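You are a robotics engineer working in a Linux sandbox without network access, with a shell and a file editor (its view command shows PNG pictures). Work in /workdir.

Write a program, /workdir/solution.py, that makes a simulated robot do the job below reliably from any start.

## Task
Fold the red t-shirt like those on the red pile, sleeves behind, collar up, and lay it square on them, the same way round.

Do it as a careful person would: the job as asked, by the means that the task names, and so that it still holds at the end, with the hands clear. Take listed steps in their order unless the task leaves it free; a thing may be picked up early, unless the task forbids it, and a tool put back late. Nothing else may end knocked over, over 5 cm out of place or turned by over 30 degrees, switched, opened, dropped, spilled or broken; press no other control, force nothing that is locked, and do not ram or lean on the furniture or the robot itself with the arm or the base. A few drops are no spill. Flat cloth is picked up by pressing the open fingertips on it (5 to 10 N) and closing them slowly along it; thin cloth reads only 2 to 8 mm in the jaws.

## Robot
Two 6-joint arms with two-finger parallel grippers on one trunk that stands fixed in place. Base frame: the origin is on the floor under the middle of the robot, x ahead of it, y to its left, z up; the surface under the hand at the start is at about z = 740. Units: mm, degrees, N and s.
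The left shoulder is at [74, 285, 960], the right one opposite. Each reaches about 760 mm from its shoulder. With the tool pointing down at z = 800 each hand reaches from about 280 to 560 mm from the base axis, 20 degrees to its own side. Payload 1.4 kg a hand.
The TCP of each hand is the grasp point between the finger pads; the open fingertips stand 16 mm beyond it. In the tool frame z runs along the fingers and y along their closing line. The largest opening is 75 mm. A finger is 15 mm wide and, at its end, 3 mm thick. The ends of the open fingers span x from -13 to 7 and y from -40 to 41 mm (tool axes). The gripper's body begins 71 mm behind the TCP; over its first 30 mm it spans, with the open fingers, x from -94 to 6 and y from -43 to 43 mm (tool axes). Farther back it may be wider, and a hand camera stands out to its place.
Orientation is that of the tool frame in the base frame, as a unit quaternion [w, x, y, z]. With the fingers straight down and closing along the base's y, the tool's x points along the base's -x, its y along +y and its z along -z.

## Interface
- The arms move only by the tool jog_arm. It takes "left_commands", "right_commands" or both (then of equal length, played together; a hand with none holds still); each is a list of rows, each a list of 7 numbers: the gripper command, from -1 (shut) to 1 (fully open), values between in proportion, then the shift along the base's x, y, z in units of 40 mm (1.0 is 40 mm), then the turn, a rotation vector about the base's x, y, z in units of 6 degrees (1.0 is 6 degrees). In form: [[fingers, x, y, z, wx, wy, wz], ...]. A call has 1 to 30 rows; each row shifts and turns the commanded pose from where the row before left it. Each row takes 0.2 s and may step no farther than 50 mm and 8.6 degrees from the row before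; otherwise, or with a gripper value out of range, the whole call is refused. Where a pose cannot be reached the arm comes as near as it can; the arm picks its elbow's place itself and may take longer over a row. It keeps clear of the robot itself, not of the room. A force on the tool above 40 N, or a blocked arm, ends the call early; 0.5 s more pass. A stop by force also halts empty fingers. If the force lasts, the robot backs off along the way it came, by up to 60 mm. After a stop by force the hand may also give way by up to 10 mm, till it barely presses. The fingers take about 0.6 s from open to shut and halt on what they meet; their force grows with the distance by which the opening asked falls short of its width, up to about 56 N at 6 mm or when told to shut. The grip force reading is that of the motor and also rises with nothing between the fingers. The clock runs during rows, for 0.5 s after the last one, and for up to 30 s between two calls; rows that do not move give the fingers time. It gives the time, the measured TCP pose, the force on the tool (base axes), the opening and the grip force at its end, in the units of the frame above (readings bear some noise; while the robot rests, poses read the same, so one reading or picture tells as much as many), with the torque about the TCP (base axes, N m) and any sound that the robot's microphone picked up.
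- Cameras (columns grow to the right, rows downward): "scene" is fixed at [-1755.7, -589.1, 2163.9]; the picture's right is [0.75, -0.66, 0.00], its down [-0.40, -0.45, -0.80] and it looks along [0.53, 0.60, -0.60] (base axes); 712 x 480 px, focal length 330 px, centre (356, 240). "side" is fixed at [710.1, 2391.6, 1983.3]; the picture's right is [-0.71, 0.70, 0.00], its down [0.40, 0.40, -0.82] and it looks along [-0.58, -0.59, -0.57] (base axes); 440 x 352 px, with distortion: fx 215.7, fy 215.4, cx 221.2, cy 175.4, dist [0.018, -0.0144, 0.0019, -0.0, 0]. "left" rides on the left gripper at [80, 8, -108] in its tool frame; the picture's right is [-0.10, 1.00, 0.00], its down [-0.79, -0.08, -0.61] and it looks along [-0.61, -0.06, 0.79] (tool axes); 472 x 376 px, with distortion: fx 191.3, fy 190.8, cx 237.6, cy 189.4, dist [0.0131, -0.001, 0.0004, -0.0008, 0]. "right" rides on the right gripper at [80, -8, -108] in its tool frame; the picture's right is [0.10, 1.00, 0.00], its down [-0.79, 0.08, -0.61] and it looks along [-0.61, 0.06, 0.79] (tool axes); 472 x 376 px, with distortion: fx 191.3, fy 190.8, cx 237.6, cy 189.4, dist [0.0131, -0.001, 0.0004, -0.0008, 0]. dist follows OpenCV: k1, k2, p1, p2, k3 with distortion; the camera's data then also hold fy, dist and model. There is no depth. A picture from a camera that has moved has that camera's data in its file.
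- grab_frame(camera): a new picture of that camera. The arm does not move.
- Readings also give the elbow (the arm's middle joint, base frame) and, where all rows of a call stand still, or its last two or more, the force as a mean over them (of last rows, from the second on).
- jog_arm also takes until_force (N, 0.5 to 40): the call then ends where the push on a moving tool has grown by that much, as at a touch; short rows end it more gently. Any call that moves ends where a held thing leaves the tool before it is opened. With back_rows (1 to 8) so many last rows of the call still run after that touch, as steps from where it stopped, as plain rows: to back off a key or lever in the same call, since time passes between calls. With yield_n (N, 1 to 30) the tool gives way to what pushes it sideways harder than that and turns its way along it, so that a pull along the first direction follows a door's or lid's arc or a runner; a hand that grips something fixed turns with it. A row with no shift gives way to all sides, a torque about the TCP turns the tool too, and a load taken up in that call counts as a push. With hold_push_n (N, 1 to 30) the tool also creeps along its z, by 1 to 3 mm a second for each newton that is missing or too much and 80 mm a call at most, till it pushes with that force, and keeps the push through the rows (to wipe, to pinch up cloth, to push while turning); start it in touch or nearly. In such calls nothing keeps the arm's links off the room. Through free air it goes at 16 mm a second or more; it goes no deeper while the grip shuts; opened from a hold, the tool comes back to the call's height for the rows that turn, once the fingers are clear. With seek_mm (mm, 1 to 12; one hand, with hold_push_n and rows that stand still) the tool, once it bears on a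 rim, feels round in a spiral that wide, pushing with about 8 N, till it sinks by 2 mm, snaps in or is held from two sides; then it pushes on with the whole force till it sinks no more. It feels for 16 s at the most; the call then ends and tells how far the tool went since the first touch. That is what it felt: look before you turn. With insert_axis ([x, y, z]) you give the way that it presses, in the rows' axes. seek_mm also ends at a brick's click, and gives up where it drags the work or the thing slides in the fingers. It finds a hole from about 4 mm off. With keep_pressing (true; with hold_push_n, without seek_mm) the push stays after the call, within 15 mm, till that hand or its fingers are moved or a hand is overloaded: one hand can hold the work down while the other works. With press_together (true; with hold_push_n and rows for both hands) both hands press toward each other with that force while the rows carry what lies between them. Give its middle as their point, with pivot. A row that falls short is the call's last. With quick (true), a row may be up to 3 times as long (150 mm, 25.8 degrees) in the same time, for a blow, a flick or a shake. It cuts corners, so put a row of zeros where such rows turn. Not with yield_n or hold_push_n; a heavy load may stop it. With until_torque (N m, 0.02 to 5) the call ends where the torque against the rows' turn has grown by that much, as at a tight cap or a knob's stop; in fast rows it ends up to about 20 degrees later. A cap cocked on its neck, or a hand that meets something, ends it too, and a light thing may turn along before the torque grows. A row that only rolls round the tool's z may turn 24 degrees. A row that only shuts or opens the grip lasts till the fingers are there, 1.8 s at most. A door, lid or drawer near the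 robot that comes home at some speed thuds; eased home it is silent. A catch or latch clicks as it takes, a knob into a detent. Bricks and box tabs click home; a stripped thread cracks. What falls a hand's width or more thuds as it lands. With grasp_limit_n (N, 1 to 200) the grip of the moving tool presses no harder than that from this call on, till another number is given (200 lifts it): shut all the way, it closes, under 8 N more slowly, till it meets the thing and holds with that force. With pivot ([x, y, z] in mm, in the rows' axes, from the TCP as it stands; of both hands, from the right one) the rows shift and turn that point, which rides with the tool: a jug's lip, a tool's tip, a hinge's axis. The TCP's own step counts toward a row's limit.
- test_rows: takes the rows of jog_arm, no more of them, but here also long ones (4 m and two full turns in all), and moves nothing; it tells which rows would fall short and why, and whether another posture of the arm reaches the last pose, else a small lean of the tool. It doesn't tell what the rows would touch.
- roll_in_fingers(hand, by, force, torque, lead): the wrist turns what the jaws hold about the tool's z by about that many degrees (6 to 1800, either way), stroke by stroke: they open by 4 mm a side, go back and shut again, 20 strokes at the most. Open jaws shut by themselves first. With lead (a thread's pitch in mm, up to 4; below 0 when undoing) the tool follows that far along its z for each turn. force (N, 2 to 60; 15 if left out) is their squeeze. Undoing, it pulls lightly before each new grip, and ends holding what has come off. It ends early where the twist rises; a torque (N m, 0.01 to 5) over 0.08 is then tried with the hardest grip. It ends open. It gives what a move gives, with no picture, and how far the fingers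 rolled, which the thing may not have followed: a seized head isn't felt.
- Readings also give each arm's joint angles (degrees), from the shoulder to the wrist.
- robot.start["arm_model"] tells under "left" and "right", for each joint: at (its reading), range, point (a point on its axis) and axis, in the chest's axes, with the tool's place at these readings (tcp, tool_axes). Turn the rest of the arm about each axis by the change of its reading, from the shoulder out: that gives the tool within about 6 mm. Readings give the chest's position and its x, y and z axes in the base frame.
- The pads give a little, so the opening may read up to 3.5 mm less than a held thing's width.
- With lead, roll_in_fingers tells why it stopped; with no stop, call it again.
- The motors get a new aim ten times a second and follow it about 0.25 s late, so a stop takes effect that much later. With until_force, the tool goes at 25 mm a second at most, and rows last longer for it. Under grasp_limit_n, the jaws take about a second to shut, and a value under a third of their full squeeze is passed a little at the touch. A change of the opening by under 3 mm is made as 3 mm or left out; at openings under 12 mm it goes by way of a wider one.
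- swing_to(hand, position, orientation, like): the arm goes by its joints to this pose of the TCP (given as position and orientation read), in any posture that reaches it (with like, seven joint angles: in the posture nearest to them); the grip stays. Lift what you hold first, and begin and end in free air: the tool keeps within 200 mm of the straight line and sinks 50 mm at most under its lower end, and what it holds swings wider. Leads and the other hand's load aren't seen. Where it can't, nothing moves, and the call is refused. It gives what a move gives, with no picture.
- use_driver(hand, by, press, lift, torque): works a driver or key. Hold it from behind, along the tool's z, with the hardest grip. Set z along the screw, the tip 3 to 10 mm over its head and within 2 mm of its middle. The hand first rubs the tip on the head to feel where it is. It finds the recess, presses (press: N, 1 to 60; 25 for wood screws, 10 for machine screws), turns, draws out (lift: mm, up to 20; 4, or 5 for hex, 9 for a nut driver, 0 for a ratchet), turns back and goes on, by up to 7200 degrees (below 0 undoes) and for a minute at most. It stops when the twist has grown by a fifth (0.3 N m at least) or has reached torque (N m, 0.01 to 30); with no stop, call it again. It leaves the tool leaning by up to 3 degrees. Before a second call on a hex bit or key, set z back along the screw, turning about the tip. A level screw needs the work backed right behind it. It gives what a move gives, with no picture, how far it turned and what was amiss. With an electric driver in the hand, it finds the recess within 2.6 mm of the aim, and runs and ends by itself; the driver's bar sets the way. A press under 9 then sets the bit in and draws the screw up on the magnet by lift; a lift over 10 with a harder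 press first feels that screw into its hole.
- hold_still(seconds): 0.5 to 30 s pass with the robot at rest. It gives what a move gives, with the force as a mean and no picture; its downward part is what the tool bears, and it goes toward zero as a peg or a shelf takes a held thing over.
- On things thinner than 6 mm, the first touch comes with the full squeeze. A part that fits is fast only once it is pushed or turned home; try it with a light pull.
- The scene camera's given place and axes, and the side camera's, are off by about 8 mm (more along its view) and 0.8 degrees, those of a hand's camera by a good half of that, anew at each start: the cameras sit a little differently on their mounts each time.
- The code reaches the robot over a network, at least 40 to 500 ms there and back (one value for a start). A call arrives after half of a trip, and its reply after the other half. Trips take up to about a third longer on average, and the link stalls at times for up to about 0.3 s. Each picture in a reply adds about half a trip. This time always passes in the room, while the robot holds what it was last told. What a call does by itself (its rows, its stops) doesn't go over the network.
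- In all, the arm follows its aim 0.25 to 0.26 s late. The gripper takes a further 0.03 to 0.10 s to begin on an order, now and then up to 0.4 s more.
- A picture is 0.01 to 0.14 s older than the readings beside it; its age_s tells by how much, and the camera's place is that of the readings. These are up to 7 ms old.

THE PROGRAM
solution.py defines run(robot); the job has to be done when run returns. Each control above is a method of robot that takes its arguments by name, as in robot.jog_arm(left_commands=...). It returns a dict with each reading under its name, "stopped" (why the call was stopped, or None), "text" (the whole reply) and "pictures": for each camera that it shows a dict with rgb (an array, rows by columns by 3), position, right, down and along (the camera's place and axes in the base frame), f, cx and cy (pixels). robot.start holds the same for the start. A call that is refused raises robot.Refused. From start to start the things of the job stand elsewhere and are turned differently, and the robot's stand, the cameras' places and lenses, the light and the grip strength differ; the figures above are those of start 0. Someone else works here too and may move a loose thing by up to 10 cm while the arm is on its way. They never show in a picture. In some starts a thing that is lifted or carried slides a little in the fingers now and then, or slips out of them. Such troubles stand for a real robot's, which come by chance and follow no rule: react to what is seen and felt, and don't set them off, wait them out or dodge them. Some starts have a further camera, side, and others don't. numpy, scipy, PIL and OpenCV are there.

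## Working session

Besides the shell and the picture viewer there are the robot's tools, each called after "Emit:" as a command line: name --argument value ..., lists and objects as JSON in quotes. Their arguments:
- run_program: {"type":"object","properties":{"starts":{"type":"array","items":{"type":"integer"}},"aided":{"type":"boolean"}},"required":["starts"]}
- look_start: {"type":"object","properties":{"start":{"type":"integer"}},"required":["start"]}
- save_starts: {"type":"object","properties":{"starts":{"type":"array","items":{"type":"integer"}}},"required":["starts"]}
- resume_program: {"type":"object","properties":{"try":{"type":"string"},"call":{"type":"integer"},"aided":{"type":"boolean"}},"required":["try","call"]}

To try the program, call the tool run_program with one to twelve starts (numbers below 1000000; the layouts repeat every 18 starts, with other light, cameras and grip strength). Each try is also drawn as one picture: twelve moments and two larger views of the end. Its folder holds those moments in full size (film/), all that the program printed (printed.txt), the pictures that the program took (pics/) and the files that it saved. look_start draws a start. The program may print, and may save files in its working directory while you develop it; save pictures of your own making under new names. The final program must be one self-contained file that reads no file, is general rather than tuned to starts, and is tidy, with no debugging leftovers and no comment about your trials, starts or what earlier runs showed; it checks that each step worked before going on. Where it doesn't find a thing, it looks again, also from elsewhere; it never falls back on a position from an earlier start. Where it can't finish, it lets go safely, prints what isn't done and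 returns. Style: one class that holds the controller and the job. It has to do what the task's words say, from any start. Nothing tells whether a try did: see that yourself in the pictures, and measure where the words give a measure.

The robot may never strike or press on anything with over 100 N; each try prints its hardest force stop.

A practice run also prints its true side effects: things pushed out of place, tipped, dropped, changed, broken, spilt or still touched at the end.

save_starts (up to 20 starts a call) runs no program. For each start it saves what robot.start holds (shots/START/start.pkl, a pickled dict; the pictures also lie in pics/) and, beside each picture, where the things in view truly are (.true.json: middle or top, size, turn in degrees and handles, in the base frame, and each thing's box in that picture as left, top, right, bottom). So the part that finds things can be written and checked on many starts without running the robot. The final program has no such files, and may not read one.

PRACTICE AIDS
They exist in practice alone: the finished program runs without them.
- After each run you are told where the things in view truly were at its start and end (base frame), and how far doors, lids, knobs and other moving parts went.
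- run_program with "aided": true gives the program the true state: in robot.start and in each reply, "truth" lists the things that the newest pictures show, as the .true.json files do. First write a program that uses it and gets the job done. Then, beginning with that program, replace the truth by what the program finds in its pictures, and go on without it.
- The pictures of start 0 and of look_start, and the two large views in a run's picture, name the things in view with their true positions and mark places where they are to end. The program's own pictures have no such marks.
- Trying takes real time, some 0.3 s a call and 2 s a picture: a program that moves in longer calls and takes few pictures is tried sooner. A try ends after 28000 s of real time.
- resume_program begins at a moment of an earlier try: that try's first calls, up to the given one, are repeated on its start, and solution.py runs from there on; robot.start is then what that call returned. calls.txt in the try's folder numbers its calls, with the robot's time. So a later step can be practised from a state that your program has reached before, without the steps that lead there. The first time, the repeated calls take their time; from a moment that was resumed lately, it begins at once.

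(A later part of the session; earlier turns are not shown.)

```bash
            trying = {hand: pose for hand, pose in poses.items() if not self.has_cloth(hand, least)}
            if not trying:
                break
        if not all(self.has_cloth(hand) for hand in poses):
            raise RuntimeError("the fingers did not get hold of the cloth")
        self.holding += tuple(poses)
        return np.array([self.fingertips(hand)[0] for hand in poses])

    def stretch(self):
        """Draw the hands apart until the cloth between them is taut; give their level distance."""
        (left, left_axes), (right, right_axes) = (self.aimed(hand) for hand in HANDS)
        way = unit(at_height(left - right, 0))
        for extra in range(6, 50, 6):
            self.move({"left": (left + extra * way, left_axes), "right": (right - extra * way, right_axes)})
            if (self.lag("left") - self.lag("right")) @ way < -11:
                break
        return (self.fingertips("left")[0] - self.fingertips("right")[0]) @ way

    def let_go(self, sweep=0 * UP, gap=24):
        """Open the fingers, slide them off the cloth by the sweep and draw them back."""
        poses, self.holding = {hand: self.aimed(hand) for hand in HANDS}, ()
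        back = [{hand: (point + sweep + by * (UP - axes[:, 2]) / 2, axes) for hand, (point, axes) in poses.items()}
                for by in (0, 30, 110)]
        self.move({**poses, "gap": gap}, {"rows": 2}, {**back[0], "pace": 10}, {**back[1], "pace": 20}, back[2])

    def put_down(self):
        """After a mishap: lay what a hand still holds on the table, open the fingers and lift them clear."""
        self.start_from_readings()
        self.holding = ()
        for hand, side in zip(HANDS, (1, -1)):
            if self.has_cloth(hand) and self.gaps[hand] == 0 and self.aimed(hand)[0][2] > TABLE + 100:
                ends = np.array([vec(400, 330, TABLE + 20), vec(400, -20, TABLE + 20)])
                self.move(self.both(ends + 560 * UP, (0, 0)), self.both(ends + [120, -40 * side, 300], (0, 0), pace=30),
                          self.both(ends, (0, 0), pace=30))
        self.let_go()
E
cat > d_job.py <<'E'

    # ---- spreading the shirt and folding its hem under

    def spread_out(self, heap, y):
        """Hang the shirt up by its hem's corners and lay it face up around this y, the hem toward the robot."""
        found = hem_corners(heap)
        if not found:
            raise RuntimeError("the corners of the hem are not to be seen")
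        (tip, hem, seam), (corner, other_hem, other_seam) = found
        yaws = vec(heading_of(seam) + 90, heading_of(other_hem) - 90)
        poses = {"left": self.pinch_pose("left", at_height(tip + 10 * hem + 25 * seam, TABLE), yaws[0])}
        for inward, most_lean in ((11, 36), (25, 39), (35, 42), (45, 45), (52, 48)):
            point = at_height(corner + 22 * other_hem + inward * other_seam, TABLE)
            poses["right"] = self.pinch_pose("right", point, yaws[1], most_lean)
            if poses["right"]:
                break
        self.hover(poses, 38, (heap, TABLE + 4))
        held = self.pinch(poses)

        shear = 71 - inward         # the left hand holds this much farther from the hem than the right one
        drop, hanging = np.array([-shear * UP, 0 * UP]), (80, 0)
        self.move(self.both(held + [[0, -20, 150], [-40, -40, 150]], yaws + [20, 0]),
                  self.both(bar(vec(430, y, 1050), 350), (60, 10)),
                  self.both(bar(vec(400, y, 1440), 390) + drop, hanging, 90))
        width = self.stretch()
        self.move(*[self.both(bar(vec(x, y, z), width) + drop, hanging, 100, pace=30)
                    for x, z in ((520, 1430), (620, 1405), (670, 1350), (700, 1230 + shear))], {"rows": 2})

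        ends, lengths = bar(vec(285, y, TABLE + 15), width) - [[0, 0, 0], [shear, 0, 0]], (430, 430 + shear)
        self.move(*[self.both(ends + np.outer(lengths, [1 - share, 0, (1 - share ** 1.15) ** (1 / 1.15)]), hanging,
                              pace=30 if share < 0.9 else 18) for share in (0.15, 0.35, 0.6, 0.8, 0.93, 1)])
        self.let_go()

    def fold_hem(self, shirt):
        """Lift the shirt by its seams below the print and draw it down on the table, so that the hem trails under."""
        along, left = axes_of(1.3)      # the spread shirt's weave runs a little askew
        middle = at_height(shirt["print"].mean(0), TABLE)
        middle += (print_start(shirt, along) - BELOW_PRINT - middle @ along) * along
        low, high = extent(shirt, middle, left)
        poses = {hand: self.pinch_pose(hand, middle + offset * left, 90)
                 for hand, offset in zip(HANDS, (high - 16, low + 16))}
        self.hover(poses, 40, (shirt, TABLE + 5))
        held = self.pinch(poses)

        width = max(np.linalg.norm(held[0] - held[1]), 395)
        self.move(self.both(held + 160 * UP, (90, 90)), self.both(bar(vec(540, SHIRT_Y - 40, 1150), width), (80, 90)))
        ends = bar(vec(286, SHIRT_Y, TABLE + 12), self.stretch(), WORK_HEADING)
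        stops = [self.both(ends + ahead * axes_of(WORK_HEADING)[0] + height * UP, (80, 90),
                           pace=30 if ahead > 20 else 18) for ahead, height in HEM_PATH]
        self.move(stops[0], {"rows": 4}, *stops[1:])
        self.let_go()

    # ---- sliding the pile

    def find_pile(self, y, top):
        """Measure the pile near this y. Its left side may touch the shirt, so its print gives its middle line."""
        shape = self.survey(y, top, (-np.inf, y + 200))
        pile = {**rectangle(shape, y + 90), "shape": shape, "top": top}
        if top == PILE_TOP and shows_print(shape):
            left = axes_of(pile["heading"])[1]
            pile["foot"] += (at_height(shape["print"].mean(0), 0) - pile["foot"]) @ left * left
        if abs(pile["foot"][1] - y) > 200 or not 290 < pile["length"] < 430:
            raise RuntimeError("the pile is not to be seen where it should stand")
        self.pile = pile

    def pushing_poses(self, contacts, side):
        """Poses of the right hand against the pile's side at these (point, heading), and the fingers' gap; else None.

        The fingertips lead a little. For a far pile the fingers also lean ahead, and then stand closer together.
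        """
        leads, cost, slack = ((5, 2, -1, -4), 4, 0.03) if side > 0 else ((5, 12, 20), 1.5, 0.2)
        options = [(ahead, lead) for ahead in range(0, 49, 4) for lead in leads]
        for ahead, lead in sorted(options, key=lambda option: option[0] + cost * abs(option[1] - 5)):
            gap, poses = np.clip(8 / np.sin(np.radians(ahead + 0.1)), 14, 64), []
            for point, heading in contacts:
                along, left = axes_of(heading)
                lean = rotation(np.radians(side * lead) * along) @ rotation(-np.radians(ahead) * left)
                axes = lean @ tool_axes(heading - 90 * side)
                lowest = min((axes @ [x, y * (gap / 2 + 3), 0])[2] for x in (-13, 7) for y in (-1, 1))
                poses.append((at_height(point - 7 * axes[:, 0], TABLE - lowest), axes))
            if all(self.reaches("right", *pose, slack) for pose in (poses[1], poses[-2])):
                return poses, gap
        return None

    def push(self, travel, turn, clearance):
        """Slide the pile's middle by the travel (mostly sideways) and turn it; False if the fingers come down on it."""
        along, left = axes_of(self.pile["heading"] + turn / 2)
        side = np.sign(travel @ left)

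        def contact(share, distance):
            heading = self.pile["heading"] + share * turn
            ahead, aside = axes_of(heading)
            return middle_of(self.pile) + share * travel + offset * ahead - side * distance * aside, heading

        for _ in range(8):
            # Pushed off its middle, the pile turns.
            offset = (125 ** 2 * np.radians(turn) * side - 140 * travel @ along) / abs(travel @ left)
            offset = np.clip(offset, -100, 100)
            way = [(0, clearance), (0, 160), (0.08, 132), (0.3, 132), (0.6, 132), (1, 132), (1, 165)]
            found = self.pushing_poses([contact(*place) for place in way], side)
            if found:
                break
            travel = travel + 0.12 * abs(travel @ left) * along
        else:
            raise RuntimeError("the right hand cannot reach the side of the pile")

        (first, *strokes, last), gap = [{"right": pose} for pose in found[0]], found[1]
        self.move(self.shifted(first, 120 * UP, gap=gap), self.shifted(first, 50 * UP), {**first, "pace": 20},
                  {"rows": 1})
        if self.lag("right")[2] > 11:
            self.move(self.shifted(first, 120 * UP))
            return False
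        # A far-stretched arm rises as it pushes. Pressed on the table, the fingertips stay at the lowest shirt.
        press, level = 4 + (side > 0) * 16 * np.hypot(*first["right"][1][:2, 2]), np.inf
        for stroke in strokes:
            self.move(self.shifted(stroke, -press * UP, pace=20))
            height = self.fingertips("right")[0][2]
            level = min(level, height)
            press = min(press + max(0, height - level - 3), 28)
        self.move({**last, "pace": 20}, self.shifted(last, 120 * UP))
        return True

    def move_pile(self, goal):
        """Push the pile, stroke by stroke and with a look after each, to the goal (a foot and a heading)."""
        clearance = 190
        for _ in range(8):
            along, left = axes_of(self.pile["heading"])
            travel = middle_of(goal) - middle_of(self.pile)
            sideways = abs(travel @ left)
            if sideways < 20:
                return
            share = 1 / np.ceil(sideways / 170)
            lengthways = np.clip(1.3 * travel @ along, -sideways / 2, sideways / 2)
            travel = share * (travel @ left * left + lengthways * along)
            turn = np.clip(share * (goal["heading"] - self.pile["heading"]), -sideways / 8, sideways / 8)
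            if not self.push(travel, turn, clearance):
                clearance, travel = clearance + 25, 0 * UP
            self.find_pile(self.pile["foot"][1] + travel[1], self.pile["top"])
        raise RuntimeError("the pile does not go where it is pushed")

    # ---- folding the sides under, onto the pile

    def pinch_side(self, shirt):
        """Take the halved shirt where its right side is to fold; give how far beyond its foot the left hand holds."""
        box = rectangle(shirt)
        along, left = axes_of(box["heading"])
        chest, tips = at_height(shirt["print"].mean(0), TABLE), collar_tips(shirt, along, left)
        heading = box["heading"] if tips is None else heading_of(tips.mean(0) - chest[:2])
        axis, across = axes_of(heading)

        def at_near_edge(aside):
            point = chest - aside * across
            return point - (point - box["foot"]) @ along / (axis @ along) * axis

        aside = np.add(PINCH_ASIDE, np.divide(PINCH_GAP, 2))
        near = at_near_edge(aside[0]) + PINCH_AHEAD[0] * axis
        far = at_near_edge(0) + PINCH_AHEAD[1] * axis - aside[1] * across

        poses = {"right": self.pinch_pose("right", far, heading)}
        self.move({"left": self.view_pose("left", 280, 330, 950)})
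        self.hover(poses, PINCH_GAP[1], (shirt, TABLE + 10))
        held = self.pinch(poses, least=4)[0]    # this thick with the hem, which lies below
        self.move({"right": (held + 12 * UP, tool_axes(heading + 25, 36, 60)), "pace": 10})     # room for the left
        poses = {"left": self.pinch_pose("left", near, heading + 5)}
        self.hover(poses, PINCH_GAP[0])
        return (self.pinch(poses)[0] - at_near_edge(0)) @ axis

    def fold_onto_pile(self, inset):
        """Let the hanging shirt down on the pile, first leftward, then back to the right: each side trails under."""
        heading, foot = self.pile["heading"], at_height(self.pile["foot"], PILE_TOP + 6)
        along, left = axes_of(heading)
        yaws = (heading + 5, heading)
        held = np.array([self.fingertips(hand)[0] for hand in HANDS])
        span, pull = np.linalg.norm(held[1] - held[0]), 0

        def line(aside, height, twist, roll=0):
            """The hands' places. The shirt hangs a little toward the robot, and is shorter from the far hand."""
            middle = foot + (inset + 2 + span / 2 + 0.06 * height) * along + aside * left + height * UP
            inward = unit(roll * left - (1 - roll) * UP)
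            return bar(middle, span + pull, heading - twist + 90) + np.outer([0, 5], inward)

        def low(aside, height, twist, roll=0):
            """A stop with the far hand rolled outward by this share, so that its fingers lie along the cloth."""
            near, far = line(aside, height, twist, roll)
            axes = rotation(np.radians(55 * roll) * along) @ tool_axes(heading, 20 - 8 * roll)
            return {"left": self.pose("left", near, yaws[0], 45), "right": (far, axes),
                    "pace": 25 if height > 80 else 15}

        self.move(self.both(held + [0, 20, 150], (heading + 5, heading + 25), (0, 35)),
                  self.both(line(310, 400, 10), (heading + 5, heading + 15)), self.both(line(170, 555, 16), yaws))
        span, pull = self.stretch(), 12
        high = [self.both(line(*place), yaws, (lean, 0), pace=25) for place, lean in zip(LOWERING, (0, 0, 0, 45))]
        self.move(high[0], {"rows": 10}, *high[1:], *[low(*place) for place in LEFTWARD], {"rows": 3})
        self.move(*[low(*place, roll=np.clip((145 - place[0]) / 200, 0, 1)) for place in RIGHTWARD])
        self.let_go(-14 * left, 16)

    # ---- the job

    def find_things(self):
        """Calibrate, and tell the shirt from the pile that stands to its right; give the shirt."""
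        cameras = self.calibrate()
        for y in (None, -150, 150):
            if y is not None:
                cameras += self.look(left=(400, y + 230, 1090, 0, 20), right=(400, y - 230, 1090, 0, 20))
            flat, raised = red_shapes(cameras, TABLE + 4), red_shapes(cameras, PILE_TOP)
            if len(flat) > 1 and raised:
                self.pile = {**rectangle(min(raised, key=middle_y)), "top": PILE_TOP}
                return max(flat, key=middle_y)
        raise RuntimeError("the shirt and the pile are not both to be seen")

    def find_shirt(self, y, height):
        return self.survey(y, height, (self.pile["foot"][1] + 150, np.inf))

    def fold(self, shirt):
        """Take the shirt on from the stage that it is in. The look after each step tells whether it worked."""
        y = max(90, self.pile["foot"][1] + 447 + 340 * max(0, np.sin(np.radians(self.pile["heading"]))))
        shirt = shirt or self.find_shirt(y, TABLE + 5)
        if stage_of(shirt) == "heap":
            self.spread_out(shirt, y)
            shirt = self.find_shirt(y, TABLE + 5)
        if stage_of(shirt) == "spread":
            self.fold_hem(shirt)
            shirt = self.find_shirt(SHIRT_Y, TABLE + 10)
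        if stage_of(shirt) != "halved":
            raise RuntimeError("the shirt does not lie flat and face up")
        self.find_pile(self.pile["foot"][1], PILE_TOP)
        self.home = self.home or self.pile
        self.move_pile(WORK_PLACE)
        self.fold_onto_pile(self.pinch_side(self.find_shirt(SHIRT_Y, TABLE + 10)))

    def stack_shirt(self):
        shirt = self.find_things()
        for tries_left in (3, 2, 1, 0):
            try:
                self.fold(shirt)
                break
            except self.troubles:
                self.put_down()
                shirt = None
                if not tries_left:
                    raise
        below = {**self.home, "foot": self.pile["foot"], "heading": self.pile["heading"]}
        self.find_pile(below["foot"][1], FULL_PILE_TOP)
        fault = stacking_fault(self.pile["shape"], below)
        if fault:
            raise RuntimeError(fault)

    def return_pile(self):
        for tries_left in (2, 1, 0):
            try:
                if self.home:
                    self.move_pile(self.home)
                return
            except self.troubles:
                self.put_down()
                if not tries_left:
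                    raise
                self.find_pile(self.pile["foot"][1], self.pile["top"])

    def work(self):
        for step, goal in ((self.stack_shirt, "the shirt folded neatly on the pile"),
                           (self.return_pile, "the pile back in its place")):
            try:
                step()
            except self.troubles as trouble:
                print(f"Not done: {goal} ({trouble}).")
E
cat > e_run.py <<'E'


def run(robot):
    ShirtFolder(robot).work()
E
cat > ../mkfinal <<'E'
cd /workdir/src; cat a_geo.py b_see.py c_ctl.py d_job.py e_run.py > ../solution.py; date
E
printf 'RESUME = None\ndef configure(d): pass\nTEST = None\n' > y_full.py; cp y_full.py y_cfg.py
cp ../solution.py old/v37/solution37.py
sh ../mkfinal; awk 'length>120{print FILENAME": "FNR": "length}' ../solution.py; wc -l ../solution.py; python3 -m pyflakes ../solution.py 2>&1 | head
```

```text
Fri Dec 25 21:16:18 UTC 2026
1011 ../solution.py
python3.13: No module named pyflakes
```

```bash
cd /workdir; ls; ls src; cat mk mkfinal; wc -l solution.py
```

```text
dev
mk
mkfinal
pics
runs
shots
solution.py
src
start0
v
a_geo.py
b_see.py
c_ctl.py
col.py
d_job.py
dv.py
e_run.py
ev.py
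fake.py
fake_cfg.py
last.py
old
print_lines.txt
prof.py
raw.py
reg.py
rep.sh
show.py
st.py
t1.py
t10.py
t11.py
t12.py
t13.py
t14.py
t2.py
t3.py
t4.py
t5.py
t6.py
t7.py
t8.py
t9.py
t_cal.py
x_dev.py
y_cfg.py
y_full.py
y_look.py
y_push.py
zoom.py
cd /workdir/src; cat a_geo.py b_see.py c_ctl.py d_job.py x_dev.py y_cfg.py > ../solution.py; date
cd /workdir/src; cat a_geo.py b_see.py c_ctl.py d_job.py e_run.py > ../solution.py; date
1011 solution.py
```

```bash
cd /workdir; sed -n 1,520p solution.py
```

```text
"""Folds a red t-shirt like those on the red pile and lays it on them.

The shirt is spread out face up, its lower half is folded under, and its sides are folded under as it
is let down on the pile. That takes both hands, so the pile is slid into their reach and back again.

Lengths are in mm, in the robot's base frame. Headings, yaws and leans are in degrees.
Pairs of values hold the left hand's first.
"""
import cv2
import numpy as np
from scipy import ndimage
from scipy.spatial.transform import Rotation

HANDS = ("left", "right")
UP = np.array([0.0, 0.0, 1.0])
TABLE = 740.0                   # height of the table top
PILE_TOP = TABLE + 36           # height of the pile's outline ...
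FULL_PILE_TOP = PILE_TOP + 16   # ... and with the shirt on it
FINGERTIP = 16.0                # the fingertips stand this far beyond the TCP
JOINTS = [0, 1, 3, 4, 5, 6]     # the six real joints among the seven readings

# Where both hands can work: the halved shirt lies on the left, and the pile is slid up beside it.
# A folded shirt's "foot" is the middle of its near edge.
SHIRT_Y = 240.0
WORK_HEADING = -5.0
WORK_PLACE = {"foot": np.array([290.0, -180.0, 0.0]), "heading": WORK_HEADING}

# The hem fold: its distance below the print, and the hands' way to their last place as (ahead, height).
BELOW_PRINT = 68.0
HEM_PATH = [(420, 385), (418, 345), (392, 305), (358, 268), (285, 228), (200, 178), (112, 110), (50, 52),
            (18, 18), (0, 0)]

# The side folds: where the hands pinch the halved shirt, and how wide they open for it.
PINCH_AHEAD = (16, 275)         # from its near edge
PINCH_ASIDE = (116, 90)         # from its middle line to the inner fingertip
PINCH_GAP = (56, 72)

# The hands' way over the pile, as (left of its middle line, height above it, twist of their line).
LOWERING = [(-55, 549, 16), (-55, 470, 14), (-37, 387, 10), (3, 325, 7)]
LEFTWARD = [(73, 287, 6), (143, 275, 5), (200, 275, 5)]
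RIGHTWARD = [(140, 269, 0), (100, 247, 0), (54, 164, 0), (22, 95, 0), (0, 56, 0), (-55, 42, 0),
             (-110, 32, 0), (-115, 22, 0)]


# ---------------------------------------------------------------- geometry

def vec(*values):
    return np.array(values, float)


def unit(vector):
    return vector / np.linalg.norm(vector)


def rotation(vector):
    return cv2.Rodrigues(np.asarray(vector, float))[0]


def rotation_vector(matrix):
    return Rotation.from_matrix(matrix).as_rotvec()


def axes_of(heading):
    """The level unit vectors along a heading and to the left of it."""
    c, s = np.cos(np.radians(heading)), np.sin(np.radians(heading))
    return vec(c, s, 0), vec(-s, c, 0)


def heading_of(vector):
    return np.degrees(np.arctan2(vector[1], vector[0]))


def at_height(point, z):
    return vec(point[0], point[1], z)


def bar(middle, length, heading=0.0):
    """The ends, left one first, of a level line that lies across the heading."""
    return middle + np.outer([0.5, -0.5], length * axes_of(heading)[1])


def middle_of(pile):
    return pile["foot"] + 184 * axes_of(pile["heading"])[0]


def tool_axes(yaw, lean=0.0, toward=None):
    """Fingers down and closing across the yaw, then leant so that they point `toward`."""
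    across = axes_of(yaw if toward is None else toward)[1]
    return rotation(-np.radians(lean) * across) @ rotation(np.radians(yaw) * UP) @ np.diag([-1.0, 1, -1])


# -------------------------------------------------------------- kinematics

def read_arm(start, hand):
    model = start["arm_model"][hand]
    chest, frame = np.array(start["chest position"]), np.array(start["chest axes"]).T
    limits = np.array(model["range"])[JOINTS] + [4, -4]
    limits[2, 0] = 30       # a straighter elbow is close to singular
    axes = np.array(model["axis"])[JOINTS] @ frame.T
    return {"at": np.radians(model["at"])[JOINTS],
            "limits": np.radians(limits).T,
            "points": np.array(model["point"])[JOINTS] @ frame.T + chest,
            "axes": axes / np.linalg.norm(axes, axis=1)[:, None],
            "tcp": frame @ model["tcp"] + chest,
            "tool": Rotation.from_matrix(frame @ np.array(model["tool_axes"]).T).as_matrix()}


def forward(arm, joints):
    """The tool's place and axes, and the joints' points and axes, at these joint angles."""
    turn, shift, points, axes = np.eye(3), np.zeros(3), [], []
    for point, axis, angle in zip(arm["points"], arm["axes"], joints - arm["at"]):
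        points.append(turn @ point + shift)
        axes.append(turn @ axis)
        turn = turn @ rotation(axis * angle)
        shift = points[-1] - turn @ point
    return turn @ arm["tcp"] + shift, turn @ arm["tool"], np.array(points), np.array(axes)


def inverse(arm, place, axes, joints):
    """Joint angles that reach the place, with the tool's axes as near as the limits allow."""
    weight = 10.0
    joints = np.clip(joints, *arm["limits"])
    for _ in range(40):
        now, now_axes, points, hinges = forward(arm, joints)
        error = np.r_[place - now, weight * rotation_vector(axes @ now_axes.T)]
        jacobian = np.vstack([np.cross(hinges, now - points).T, weight * hinges.T])
        damping = 20 + 30 * np.linalg.norm(error[:3])
        free, step = np.ones(6, bool), np.zeros(6)
        for _ in range(4):
            part = jacobian[:, free]
            rest = error - jacobian[:, ~free] @ step[~free]
            step[free] = np.linalg.solve(part.T @ part + damping * np.eye(free.sum()), part.T @ rest)
            allowed = np.clip(joints + step, *arm["limits"]) - joints
            blocked, step = np.abs(allowed - step) > 1e-9, allowed
            if not blocked.any():
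                break
            free &= ~blocked
        joints = joints + step * min(1, 0.4 / max(np.abs(step).max(), 1e-9))
        if np.abs(step).max() < 1e-3:
            break
    return joints


def joint_errors(arm, joints):
    """Matrix from an arm's 18 error terms (offset, sag, backlash) to its joints' errors."""
    place, axes, points, hinges = forward(arm, joints)
    links = [(1, 1.2, (points[1] + points[2]) / 2), (2, 1.0, (points[2] + points[3]) / 2),
             (4, 0.5, points[4]), (5, 0.8, place - 110 * axes[:, 2])]
    torque = sum(0.0098 * mass * (np.cross(UP, centre - points) * hinges).sum(1) * (np.arange(6) <= last)
                 for last, mass, centre in links)
    return np.hstack([np.eye(6), np.diag(torque), np.diag(np.tanh(torque / 0.08))])


def camera_errors(arm, joints, camera):
    """Matrix from those terms and the mount's six to the turn and shift of the hand's camera."""
    _, axes, points, hinges = forward(arm, joints)
    jacobian = np.vstack([hinges.T, np.cross(hinges, camera["position"] - points).T])
    return np.hstack([jacobian @ joint_errors(arm, joints), np.kron(np.eye(2), axes)])


# ---------------------------------------------------------------- pictures

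def corrected(camera, error):
    turn = rotation(error[:3])
    return {**camera, "position": camera["position"] + error[3:],
            **{name: turn @ camera[name] for name in ("right", "down", "along")}}


def sample(camera, image, points):
    """The image's values where the camera sees the points; zero outside the picture."""
    rays = (points - camera["position"]).astype("f4")
    depth = np.maximum(rays @ np.float32(camera["along"]), 1)
    x, y = rays @ np.float32(camera["right"]) / depth, rays @ np.float32(camera["down"]) / depth
    k1, k2, p1, p2, k3 = camera.get("dist", (0, 0, 0, 0, 0))
    r2 = np.minimum(x * x + y * y, 4)
    gain = 1 + r2 * (k1 + r2 * (k2 + r2 * k3))
    column = camera["cx"] + camera["f"] * (x * gain + 2 * p1 * x * y + p2 * (r2 + 2 * x * x))
    row = camera["cy"] + camera.get("fy", camera["f"]) * (y * gain + 2 * p2 * x * y + p1 * (r2 + 2 * y * y))
    return cv2.remap(image, (column - 0.5).astype("f4"), (row - 0.5).astype("f4"), cv2.INTER_LINEAR)


def grown(mask, by):
    return cv2.dilate(mask.astype("u1"), np.ones((2 * by + 1, 2 * by + 1))) > 0


def colour_layers(rgb):
    """Per pixel: redness (0 to 1), log brightness, is bare wood, is not hidden by the robot."""
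    log = np.log(rgb.astype("f4") + 6)
    smooth = cv2.GaussianBlur(log, (0, 0), 1)
    warm, yellow, bright = smooth[..., 0] - smooth[..., 1], smooth[..., 1] - smooth[..., 2], smooth.mean(2)
    red = warm > 0.55
    likely = ~red & (yellow > 0.17) & (bright > 4.3)
    if not likely.any():
        likely = np.ones_like(red)
    warm0, yellow0, bright0 = (np.median(layer[likely]) for layer in (warm, yellow, bright))
    wood = (np.abs(warm - warm0) < 0.11) & (np.abs(yellow - yellow0) < 0.15) & (bright > bright0 - 0.55)
    rim = grown(red, 3) & (bright > bright0 - 1) & (warm > warm0 - 0.05)
    robot = grown((warm < warm0 - 0.03) & (yellow < yellow0 - 0.12) & (bright < bright0 - 0.45), 3)
    known = red | wood | rim & grown(wood, 4)
    return np.dstack([np.clip((warm - 0.3) / 0.5, 0, 1), log.mean(2), ~grown(~wood, 1), known & ~robot]).astype("f4")


def table_features(camera, layers, points, blur, grain_weight):
    """The cloth's outline and the wood's grain as one camera sees them on the table, and their weights."""
    def soften(image, sigma=blur):
        return cv2.GaussianBlur(image, (0, 0), sigma)

    rays = (points - camera["position"]).astype("f4")
    distance = np.linalg.norm(rays, axis=2)
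    quality = np.clip(-rays[..., 2] / distance * (400 / distance) ** 2, 0, 1)
    cloth, table = sample(camera, layers, points + 7 * UP), sample(camera, layers, points)
    known = soften(cloth[..., 3])
    outline = soften(cloth[..., 0] * cloth[..., 3]) / (known + 1e-3)
    wood = (table[..., 2] > 0.99).astype("f4")
    shade, bare = table[..., 1] * wood, soften(wood)
    grain = soften(shade) / (bare + 1e-3) - soften(shade, 4 * blur) / (soften(wood, 4 * blur) + 1e-3)
    weights = [np.clip(5 * known - 4, 0, 1) * (0.15 if grain_weight else 1),
               np.clip(5 * bare - 4, 0, 1) * grain_weight]
    return [outline / 0.12, grain / 0.012], quality * np.array(weights), rays


def disagreement(value, weight, rays, cell):
    """Normal matrix and gradient, by each camera's turn and shift, of how the cameras differ on a feature."""
    def mean(images):
        return (images * weight).sum(0) / (weight.sum(0) + 1e-6)

    weight = weight / (1 + (value - mean(value)) ** 2)
    slope_x, slope_y = (mean(slope) for slope in np.gradient(value, cell, axis=(1, 2)))
    used = ((weight > 0.02).sum(0) > 1) & (np.hypot(slope_x, slope_y) > 0.01)
    slope, residual = np.c_[slope_x[used], slope_y[used]], value - mean(value)
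    normal, gradient, weighted = np.zeros((6 * len(rays), 6 * len(rays))), np.zeros(6 * len(rays)), []
    for n, ray in enumerate(rays[:, used]):
        pull = np.c_[slope, -(slope * ray[:, :2]).sum(1) / ray[:, 2]]
        jacobian, block = -np.c_[np.cross(ray, pull), pull].astype(float), slice(6 * n, 6 * n + 6)
        weighted.append(jacobian * weight[n][used][:, None])
        normal[block, block] = weighted[-1].T @ jacobian
        gradient[block] = weighted[-1].T @ residual[n][used]
    weighted = np.hstack(weighted)
    return normal - weighted.T @ (weighted / (weight.sum(0)[used][:, None] + 1e-6)), gradient


def fit_errors(cameras, design, spread):
    """The error terms with which all cameras agree on the table (Gauss-Newton, coarse to fine).

    design[n] takes the terms to the turn and shift of camera n; spread holds their likely sizes.
    """
    layers = [colour_layers(camera["rgb"]) for camera in cameras]
    terms, flat = np.zeros(len(spread)), np.vstack(design)
    for cell, blur, grain_weight in [(10, 24, 0)] * 3 + [(6, 12, 0)] * 3 + [(4, 6, 0.3)] * 3 + [(3, 3, 1)] * 4:
        points = np.dstack(np.broadcast_arrays(*np.ogrid[230:860:cell, -700:600:cell], TABLE))
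        views = [table_features(corrected(camera, rows @ terms), layer, points, blur / cell, grain_weight)
                 for camera, layer, rows in zip(cameras, layers, design)]
        values, weights, rays = (np.array(part, "f4") for part in zip(*views))
        features = [disagreement(values[:, n], weights[:, n], rays, cell) for n in (0, 1)]
        normal, gradient = (sum(parts) * (cell / blur) ** 2 / 12 for parts in zip(*features))
        terms -= 1.3 * np.linalg.solve(flat.T @ normal @ flat + np.diag(spread ** -2.0),
                                       flat.T @ gradient + terms / spread ** 2)
    return terms


# ------------------------------------------------------- shapes on the table

CELL = 2.0
GRID = np.dstack(np.broadcast_arrays(*np.ogrid[100:940:CELL, -900:760:CELL], 0.0))


def red_map(cameras, height):
    """Which cells of the grid look red at this height; near and steep views count the most."""
    points = GRID + height * UP
    total, weight = 0, 1e-9
    for camera in cameras:
        seen = sample(camera, colour_layers(camera["rgb"]), points)
        rays = (points - camera["position"]) / 400
        quality = (rays[..., 2] ** 2 / (rays ** 2).sum(2) ** 2) ** 2 * (seen[..., 3] > 0.99)
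        total, weight = total + quality * seen[..., 0], weight + quality
    return ndimage.binary_opening(cv2.GaussianBlur(total / weight, (0, 0), 0.7) > 0.5, np.ones((2, 2)))


def red_shapes(cameras, height, span=(-np.inf, np.inf)):
    """The red things of this height within this span of y, each with its outline, its area and its print.

    Things that touch are parted at the narrow place between them.
    """
    def filled(cells):
        return ndimage.binary_fill_holes(ndimage.binary_closing(cells, np.ones((13, 13))))

    red = red_map(cameras, height)
    cloth = filled(red) & filled(red_map(cameras, TABLE + 4)) & (GRID[..., 1] > span[0]) & (GRID[..., 1] < span[1])
    cores = ndimage.label(ndimage.distance_transform_edt(cloth) * CELL > 45)[0]
    cores, count = ndimage.label((cores > 0) & (np.bincount(cores.ravel())[cores] * CELL ** 2 > 1200))
    owner = cloth * cores[tuple(ndimage.distance_transform_edt(cores == 0, return_indices=True)[1])]
    shapes = []
    for mask in (ndimage.binary_propagation(cores == n, mask=owner == n) for n in range(1, count + 1)):
        if mask.sum() * CELL ** 2 > 15000:
            edge = max(cv2.findContours(mask.astype("u1"), cv2.RETR_EXTERNAL, cv2.CHAIN_APPROX_NONE)[0], key=len)
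            pale = ndimage.binary_erosion(mask, iterations=3) & ~red
            patches = ndimage.label(grown(pale, 5))[0] * pale
            largest = pale & (patches == np.bincount(patches[pale], minlength=1).argmax())
            shapes.append({"outline": evenly(GRID[edge[::-1, 0, 1], edge[::-1, 0, 0], :2]),
                           "area": GRID[mask][:, :2], "print": GRID[largest][:, :2]})
    return shapes


def middle_y(shape):
    return shape["area"][:, 1].mean()


def shows_print(shape):
    return len(shape["print"]) * CELL ** 2 >= 1200


def evenly(outline):
    """A closed outline, smoothed, running anticlockwise with a point every millimetre."""
    outline = ndimage.gaussian_filter1d(outline, 1.0, axis=0, mode="wrap")
    closed = np.vstack([outline, outline[:1]])
    if (closed[:-1, 0] * closed[1:, 1] - closed[1:, 0] * closed[:-1, 1]).sum() < 0:
        closed = closed[::-1]
    along = np.r_[0, np.cumsum(np.linalg.norm(np.diff(closed, axis=0), axis=1))]
    return np.stack([np.interp(np.arange(along[-1]), along, column) for column in closed.T], 1)


def bends(outline, span):
    """How far the outline turns at each point, judged over this span; corners that jut out are positive."""
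    before, after = outline - np.roll(outline, span, 0), np.roll(outline, -span, 0) - outline
    return np.degrees(np.arctan2(before[:, 0] * after[:, 1] - before[:, 1] * after[:, 0], (before * after).sum(1)))


def corners(outline, span, least):
    """Indices of the corners that turn by at least this much."""
    bend = bends(outline, span)
    return np.flatnonzero((bend == ndimage.maximum_filter1d(bend, 2 * span - 1, mode="wrap")) & (bend > least))


def edge_from(outline, index, first, last):
    """Middle, direction (away from the index) and roughness of the outline between these offsets."""
    points = outline[(index + np.linspace(first, last, 30).astype(int)) % len(outline)]
    middle = points.mean(0)
    _, spread, directions = np.linalg.svd(points - middle)
    return middle, directions[0] * np.sign(directions[0] @ (points[-1] - points[0])), spread[1] / 30 ** 0.5


def crossing(point, direction, other, other_direction):
    return point + direction * np.linalg.solve(np.c_[direction, -other_direction], other - point)[0]


def hem_corners(shape):
    """The hem's corners in a heap, each as (corner, way along the hem, way along the side seam); else None.

    One forms the heap's long tip; the other is the square corner about a hem's width from it.
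    """
    outline, middle = shape["outline"], shape["area"].mean(0)
    tip = outline[np.argmax(np.linalg.norm(outline - middle, axis=1))]
    found = []
    for index in corners(outline, 24, 50):
        to_tip = tip - outline[index]
        distance = np.linalg.norm(to_tip)
        edges = [edge_from(outline, index, 10 * way, 45 * way) for way in (1, -1)]
        hem, seam = sorted(edges, key=lambda edge: -edge[1] @ to_tip)
        if 280 < distance < 470 and abs(hem[1] @ seam[1]) < 0.6 and hem[1] @ to_tip > 0.8 * distance:
            misfit = hem[2] + seam[2] + abs(distance - 370) / 40
            found.append((misfit, crossing(*hem[:2], *seam[:2]), hem[1], seam[1]))
    if not found:
        return None
    square = min(found, key=lambda entry: entry[0])[1:]
    outward = unit(tip - middle)
    sideways = vec(-outward[1], outward[0])
    way = np.sign(sideways @ (square[0] - middle))
    near_tip = np.linalg.norm(outline - tip, axis=1) < 90
    index = np.argmax(np.where(near_tip, outline @ (outward + 0.8 * way * sideways), -np.inf))
    point, seam, _ = edge_from(outline, index, 12 * way, 90 * way)
    hem = way * vec(-seam[1], seam[0])
    end = np.percentile((outline[near_tip & ((outline - point) @ hem < 22)] - point) @ seam, 10)
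    return (point + end * seam, hem, seam), square


def rectangle(shape, clear_to=np.inf):
    """A folded shirt's heading (judged from its outline up to this y), foot, width and length."""
    outline = shape["outline"]
    clear = outline[:, 1] < max(clear_to, outline[:, 1].min() + 100)
    steps = (np.roll(outline, -10, 0) - np.roll(outline, 10, 0))[clear]
    angles = np.arctan2(steps[:, 1], steps[:, 0])
    mean = np.exp(4j * angles).mean()
    for _ in range(3):
        agrees = np.cos(4 * angles - np.angle(mean)) > 0.8
        mean = np.exp(4j * angles[agrees]).mean()
    heading = np.degrees(np.angle(mean)) / 4
    along, left = axes_of(heading)
    ahead, aside = outline @ along[:2], outline @ left[:2]

    def sides(values, others):
        inner = np.abs(others - (others.max() + others.min()) / 2) < 0.35 * np.ptp(others)
        low = values < (values.max() + values.min()) / 2
        return np.median(values[inner & low]), np.median(values[inner & ~low])

    near, (right_side, left_side) = sides(ahead, aside)[0], sides(aside, ahead)
    return {"heading": heading, "foot": near * along + (left_side + right_side) / 2 * left,
            "width": left_side - right_side, "length": ahead.max() - near}


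def extent(shape, point, way):
    """The two places (lowest first) where the line through the point along `way` leaves the shape."""
    offsets = shape["outline"] - point[:2]
    along = offsets[np.abs(offsets @ vec(-way[1], way[0])) < 12] @ way[:2]
    return np.median(along[along < along.mean()]), np.median(along[along > along.mean()])


def collar_tips(shape, along, left):
    """The two tips of the collar, left one first, at the far end of a shirt that lies face up; else None."""
    outline = shape["outline"]
    bend, ahead, aside = bends(outline, 14), outline @ along[:2], (outline - shape["print"].mean(0)) @ left[:2]
    tips = [index for index in corners(outline, 14, 18) if ahead[index] > ahead.max() - 70]
    pairs = []
    for a in tips:
        for b in tips:
            misfit = abs(aside[a] - aside[b] - 138) + abs(ahead[a] - ahead[b]) / 2 + abs(aside[a] + aside[b]) / 4
            if misfit < 50:
                pairs.append((misfit - (bend[a] + bend[b]) / 4, a, b))
    return outline[list(min(pairs)[1:])] if pairs else None


def print_start(shape, along):
    """Where the print begins, measured along this direction."""
    return np.percentile(shape["print"] @ along[:2], 3)


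def stage_of(shape):
    """How the shirt lies: "spread" or "halved" (both face up, collar away from the robot), or in a "heap"."""
    box = rectangle(shape)
    if not shows_print(shape) or abs(box["heading"]) > 20:
        return "heap"
    along, left = axes_of(box["heading"])
    below_print = print_start(shape, along) - box["foot"] @ along
    low, high = extent(shape, at_height(shape["print"].mean(0), 0) - 55 * along, left)
    if min(-low, high) > 150 and 15 < below_print < 110 and 320 < box["length"] < 410:
        return "halved"
    return "spread" if min(-low, high) > 150 and 220 < below_print < 400 else "heap"


def still_there(cameras, shape, height):
    """Whether these close pictures show the shape's edge where it was."""
    outline = shape["outline"]
    steps = (np.roll(outline, -8, 0) - np.roll(outline, 8, 0))[::8]
    outward = 14 * steps[:, ::-1] * [1, -1] / np.linalg.norm(steps, axis=1)[:, None]
    points = np.insert([outline[::8] - outward, outline[::8] + outward], 2, height, axis=2)
    votes = []
    for camera in cameras:
        inside, outside = sample(camera, colour_layers(camera["rgb"]), points)
        rays = points[1] - camera["position"]
        clear = (inside[:, 3] > 0.99) & (outside[:, 3] > 0.99) & (-rays[:, 2] > 0.55 * np.linalg.norm(rays, axis=1))
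        votes += list(((inside[:, 0] > 0.5) & (outside[:, 0] < 0.5))[clear])
    return len(votes) < 10 or np.mean(votes) > 0.4


def stacking_fault(shape, pile):
    """What is amiss with the shirt that lies on top in this shape, given the pile as it was before; else None."""
    axes = np.array(axes_of(pile["heading"]))[:, :2].T
    ahead, aside = ((shape["outline"] - pile["foot"][:2]) @ axes).T
    if not shows_print(shape):
        return "it does not lie face up"
    if abs(((shape["print"].mean(0) - pile["foot"][:2]) @ axes)[1]) > 25:
        return "it does not lie in the middle of the pile"
    if max(np.abs(aside).max() - pile["width"] / 2, -ahead.min(), ahead.max() - pile["length"]) > 30:
        return "it sticks out over the pile"
    return None


# ------------------------------------------------------ controller and job

class ShirtFolder:
    """Moves both hands, measures what the hand cameras see, and does the job step by step.

    A pose is (the fingertips' point, the tool's axes). A stop is a dict with a pose for one hand or for
    each and, if wanted, a finger "gap", a "pace" (mm a row) and a least number of "rows".
    """

    def __init__(self, robot):
        self.robot, self.state = robot, robot.start
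        self.troubles = (RuntimeError, ValueError, robot.Refused)
        self.arms = {hand: read_arm(robot.start, hand) for hand in HANDS}
        self.errors = {hand: np.zeros(24) for hand in HANDS}
        self.gaps = {hand: self.state[f"{hand}_gripper_width"] for hand in HANDS}
        self.sent, self.aims = {}, {}       # each hand's commanded pose, and the true joint angles that it stands for
        self.holding = ()                   # the hands that should have cloth in them
        self.home = self.pile = None        # where the pile belongs, and where it was last seen
        self.start_from_readings()

    # ---- readings

    def joints(self, hand):
        return np.radians(self.state[f"{hand}_joint angles"])[JOINTS]

    def joint_error(self, hand, joints):
        return joint_errors(self.arms[hand], joints) @ self.errors[hand][:18]

    def true_joints(self, hand):
        return self.joints(hand) + self.joint_error(hand, self.joints(hand))

    def start_from_readings(self):
        for hand in HANDS:
            turn = Rotation.from_quat(np.roll(self.state[f"{hand}_orientation"], -1))
            self.sent[hand] = np.array(self.state[f"{hand}_position"]), turn.as_matrix()
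            self.aims[hand] = self.true_joints(hand)

    def fingertips(self, hand, joints=None):
        """The pose at these true joint angles (left out: now)."""
        place, axes = forward(self.arms[hand], self.true_joints(hand) if joints is None else joints)[:2]
        return place + FINGERTIP * axes[:, 2], axes

    def aimed(self, hand):
        return self.fingertips(hand, self.aims[hand])

    def lag(self, hand):
        return np.array(self.state[f"{hand}_position"]) - self.sent[hand][0]

    def has_cloth(self, hand, least=0.5):
        return least < self.state[f"{hand}_gripper_width"] < 15

    # ---- poses

    def bearing(self, hand, point):
```

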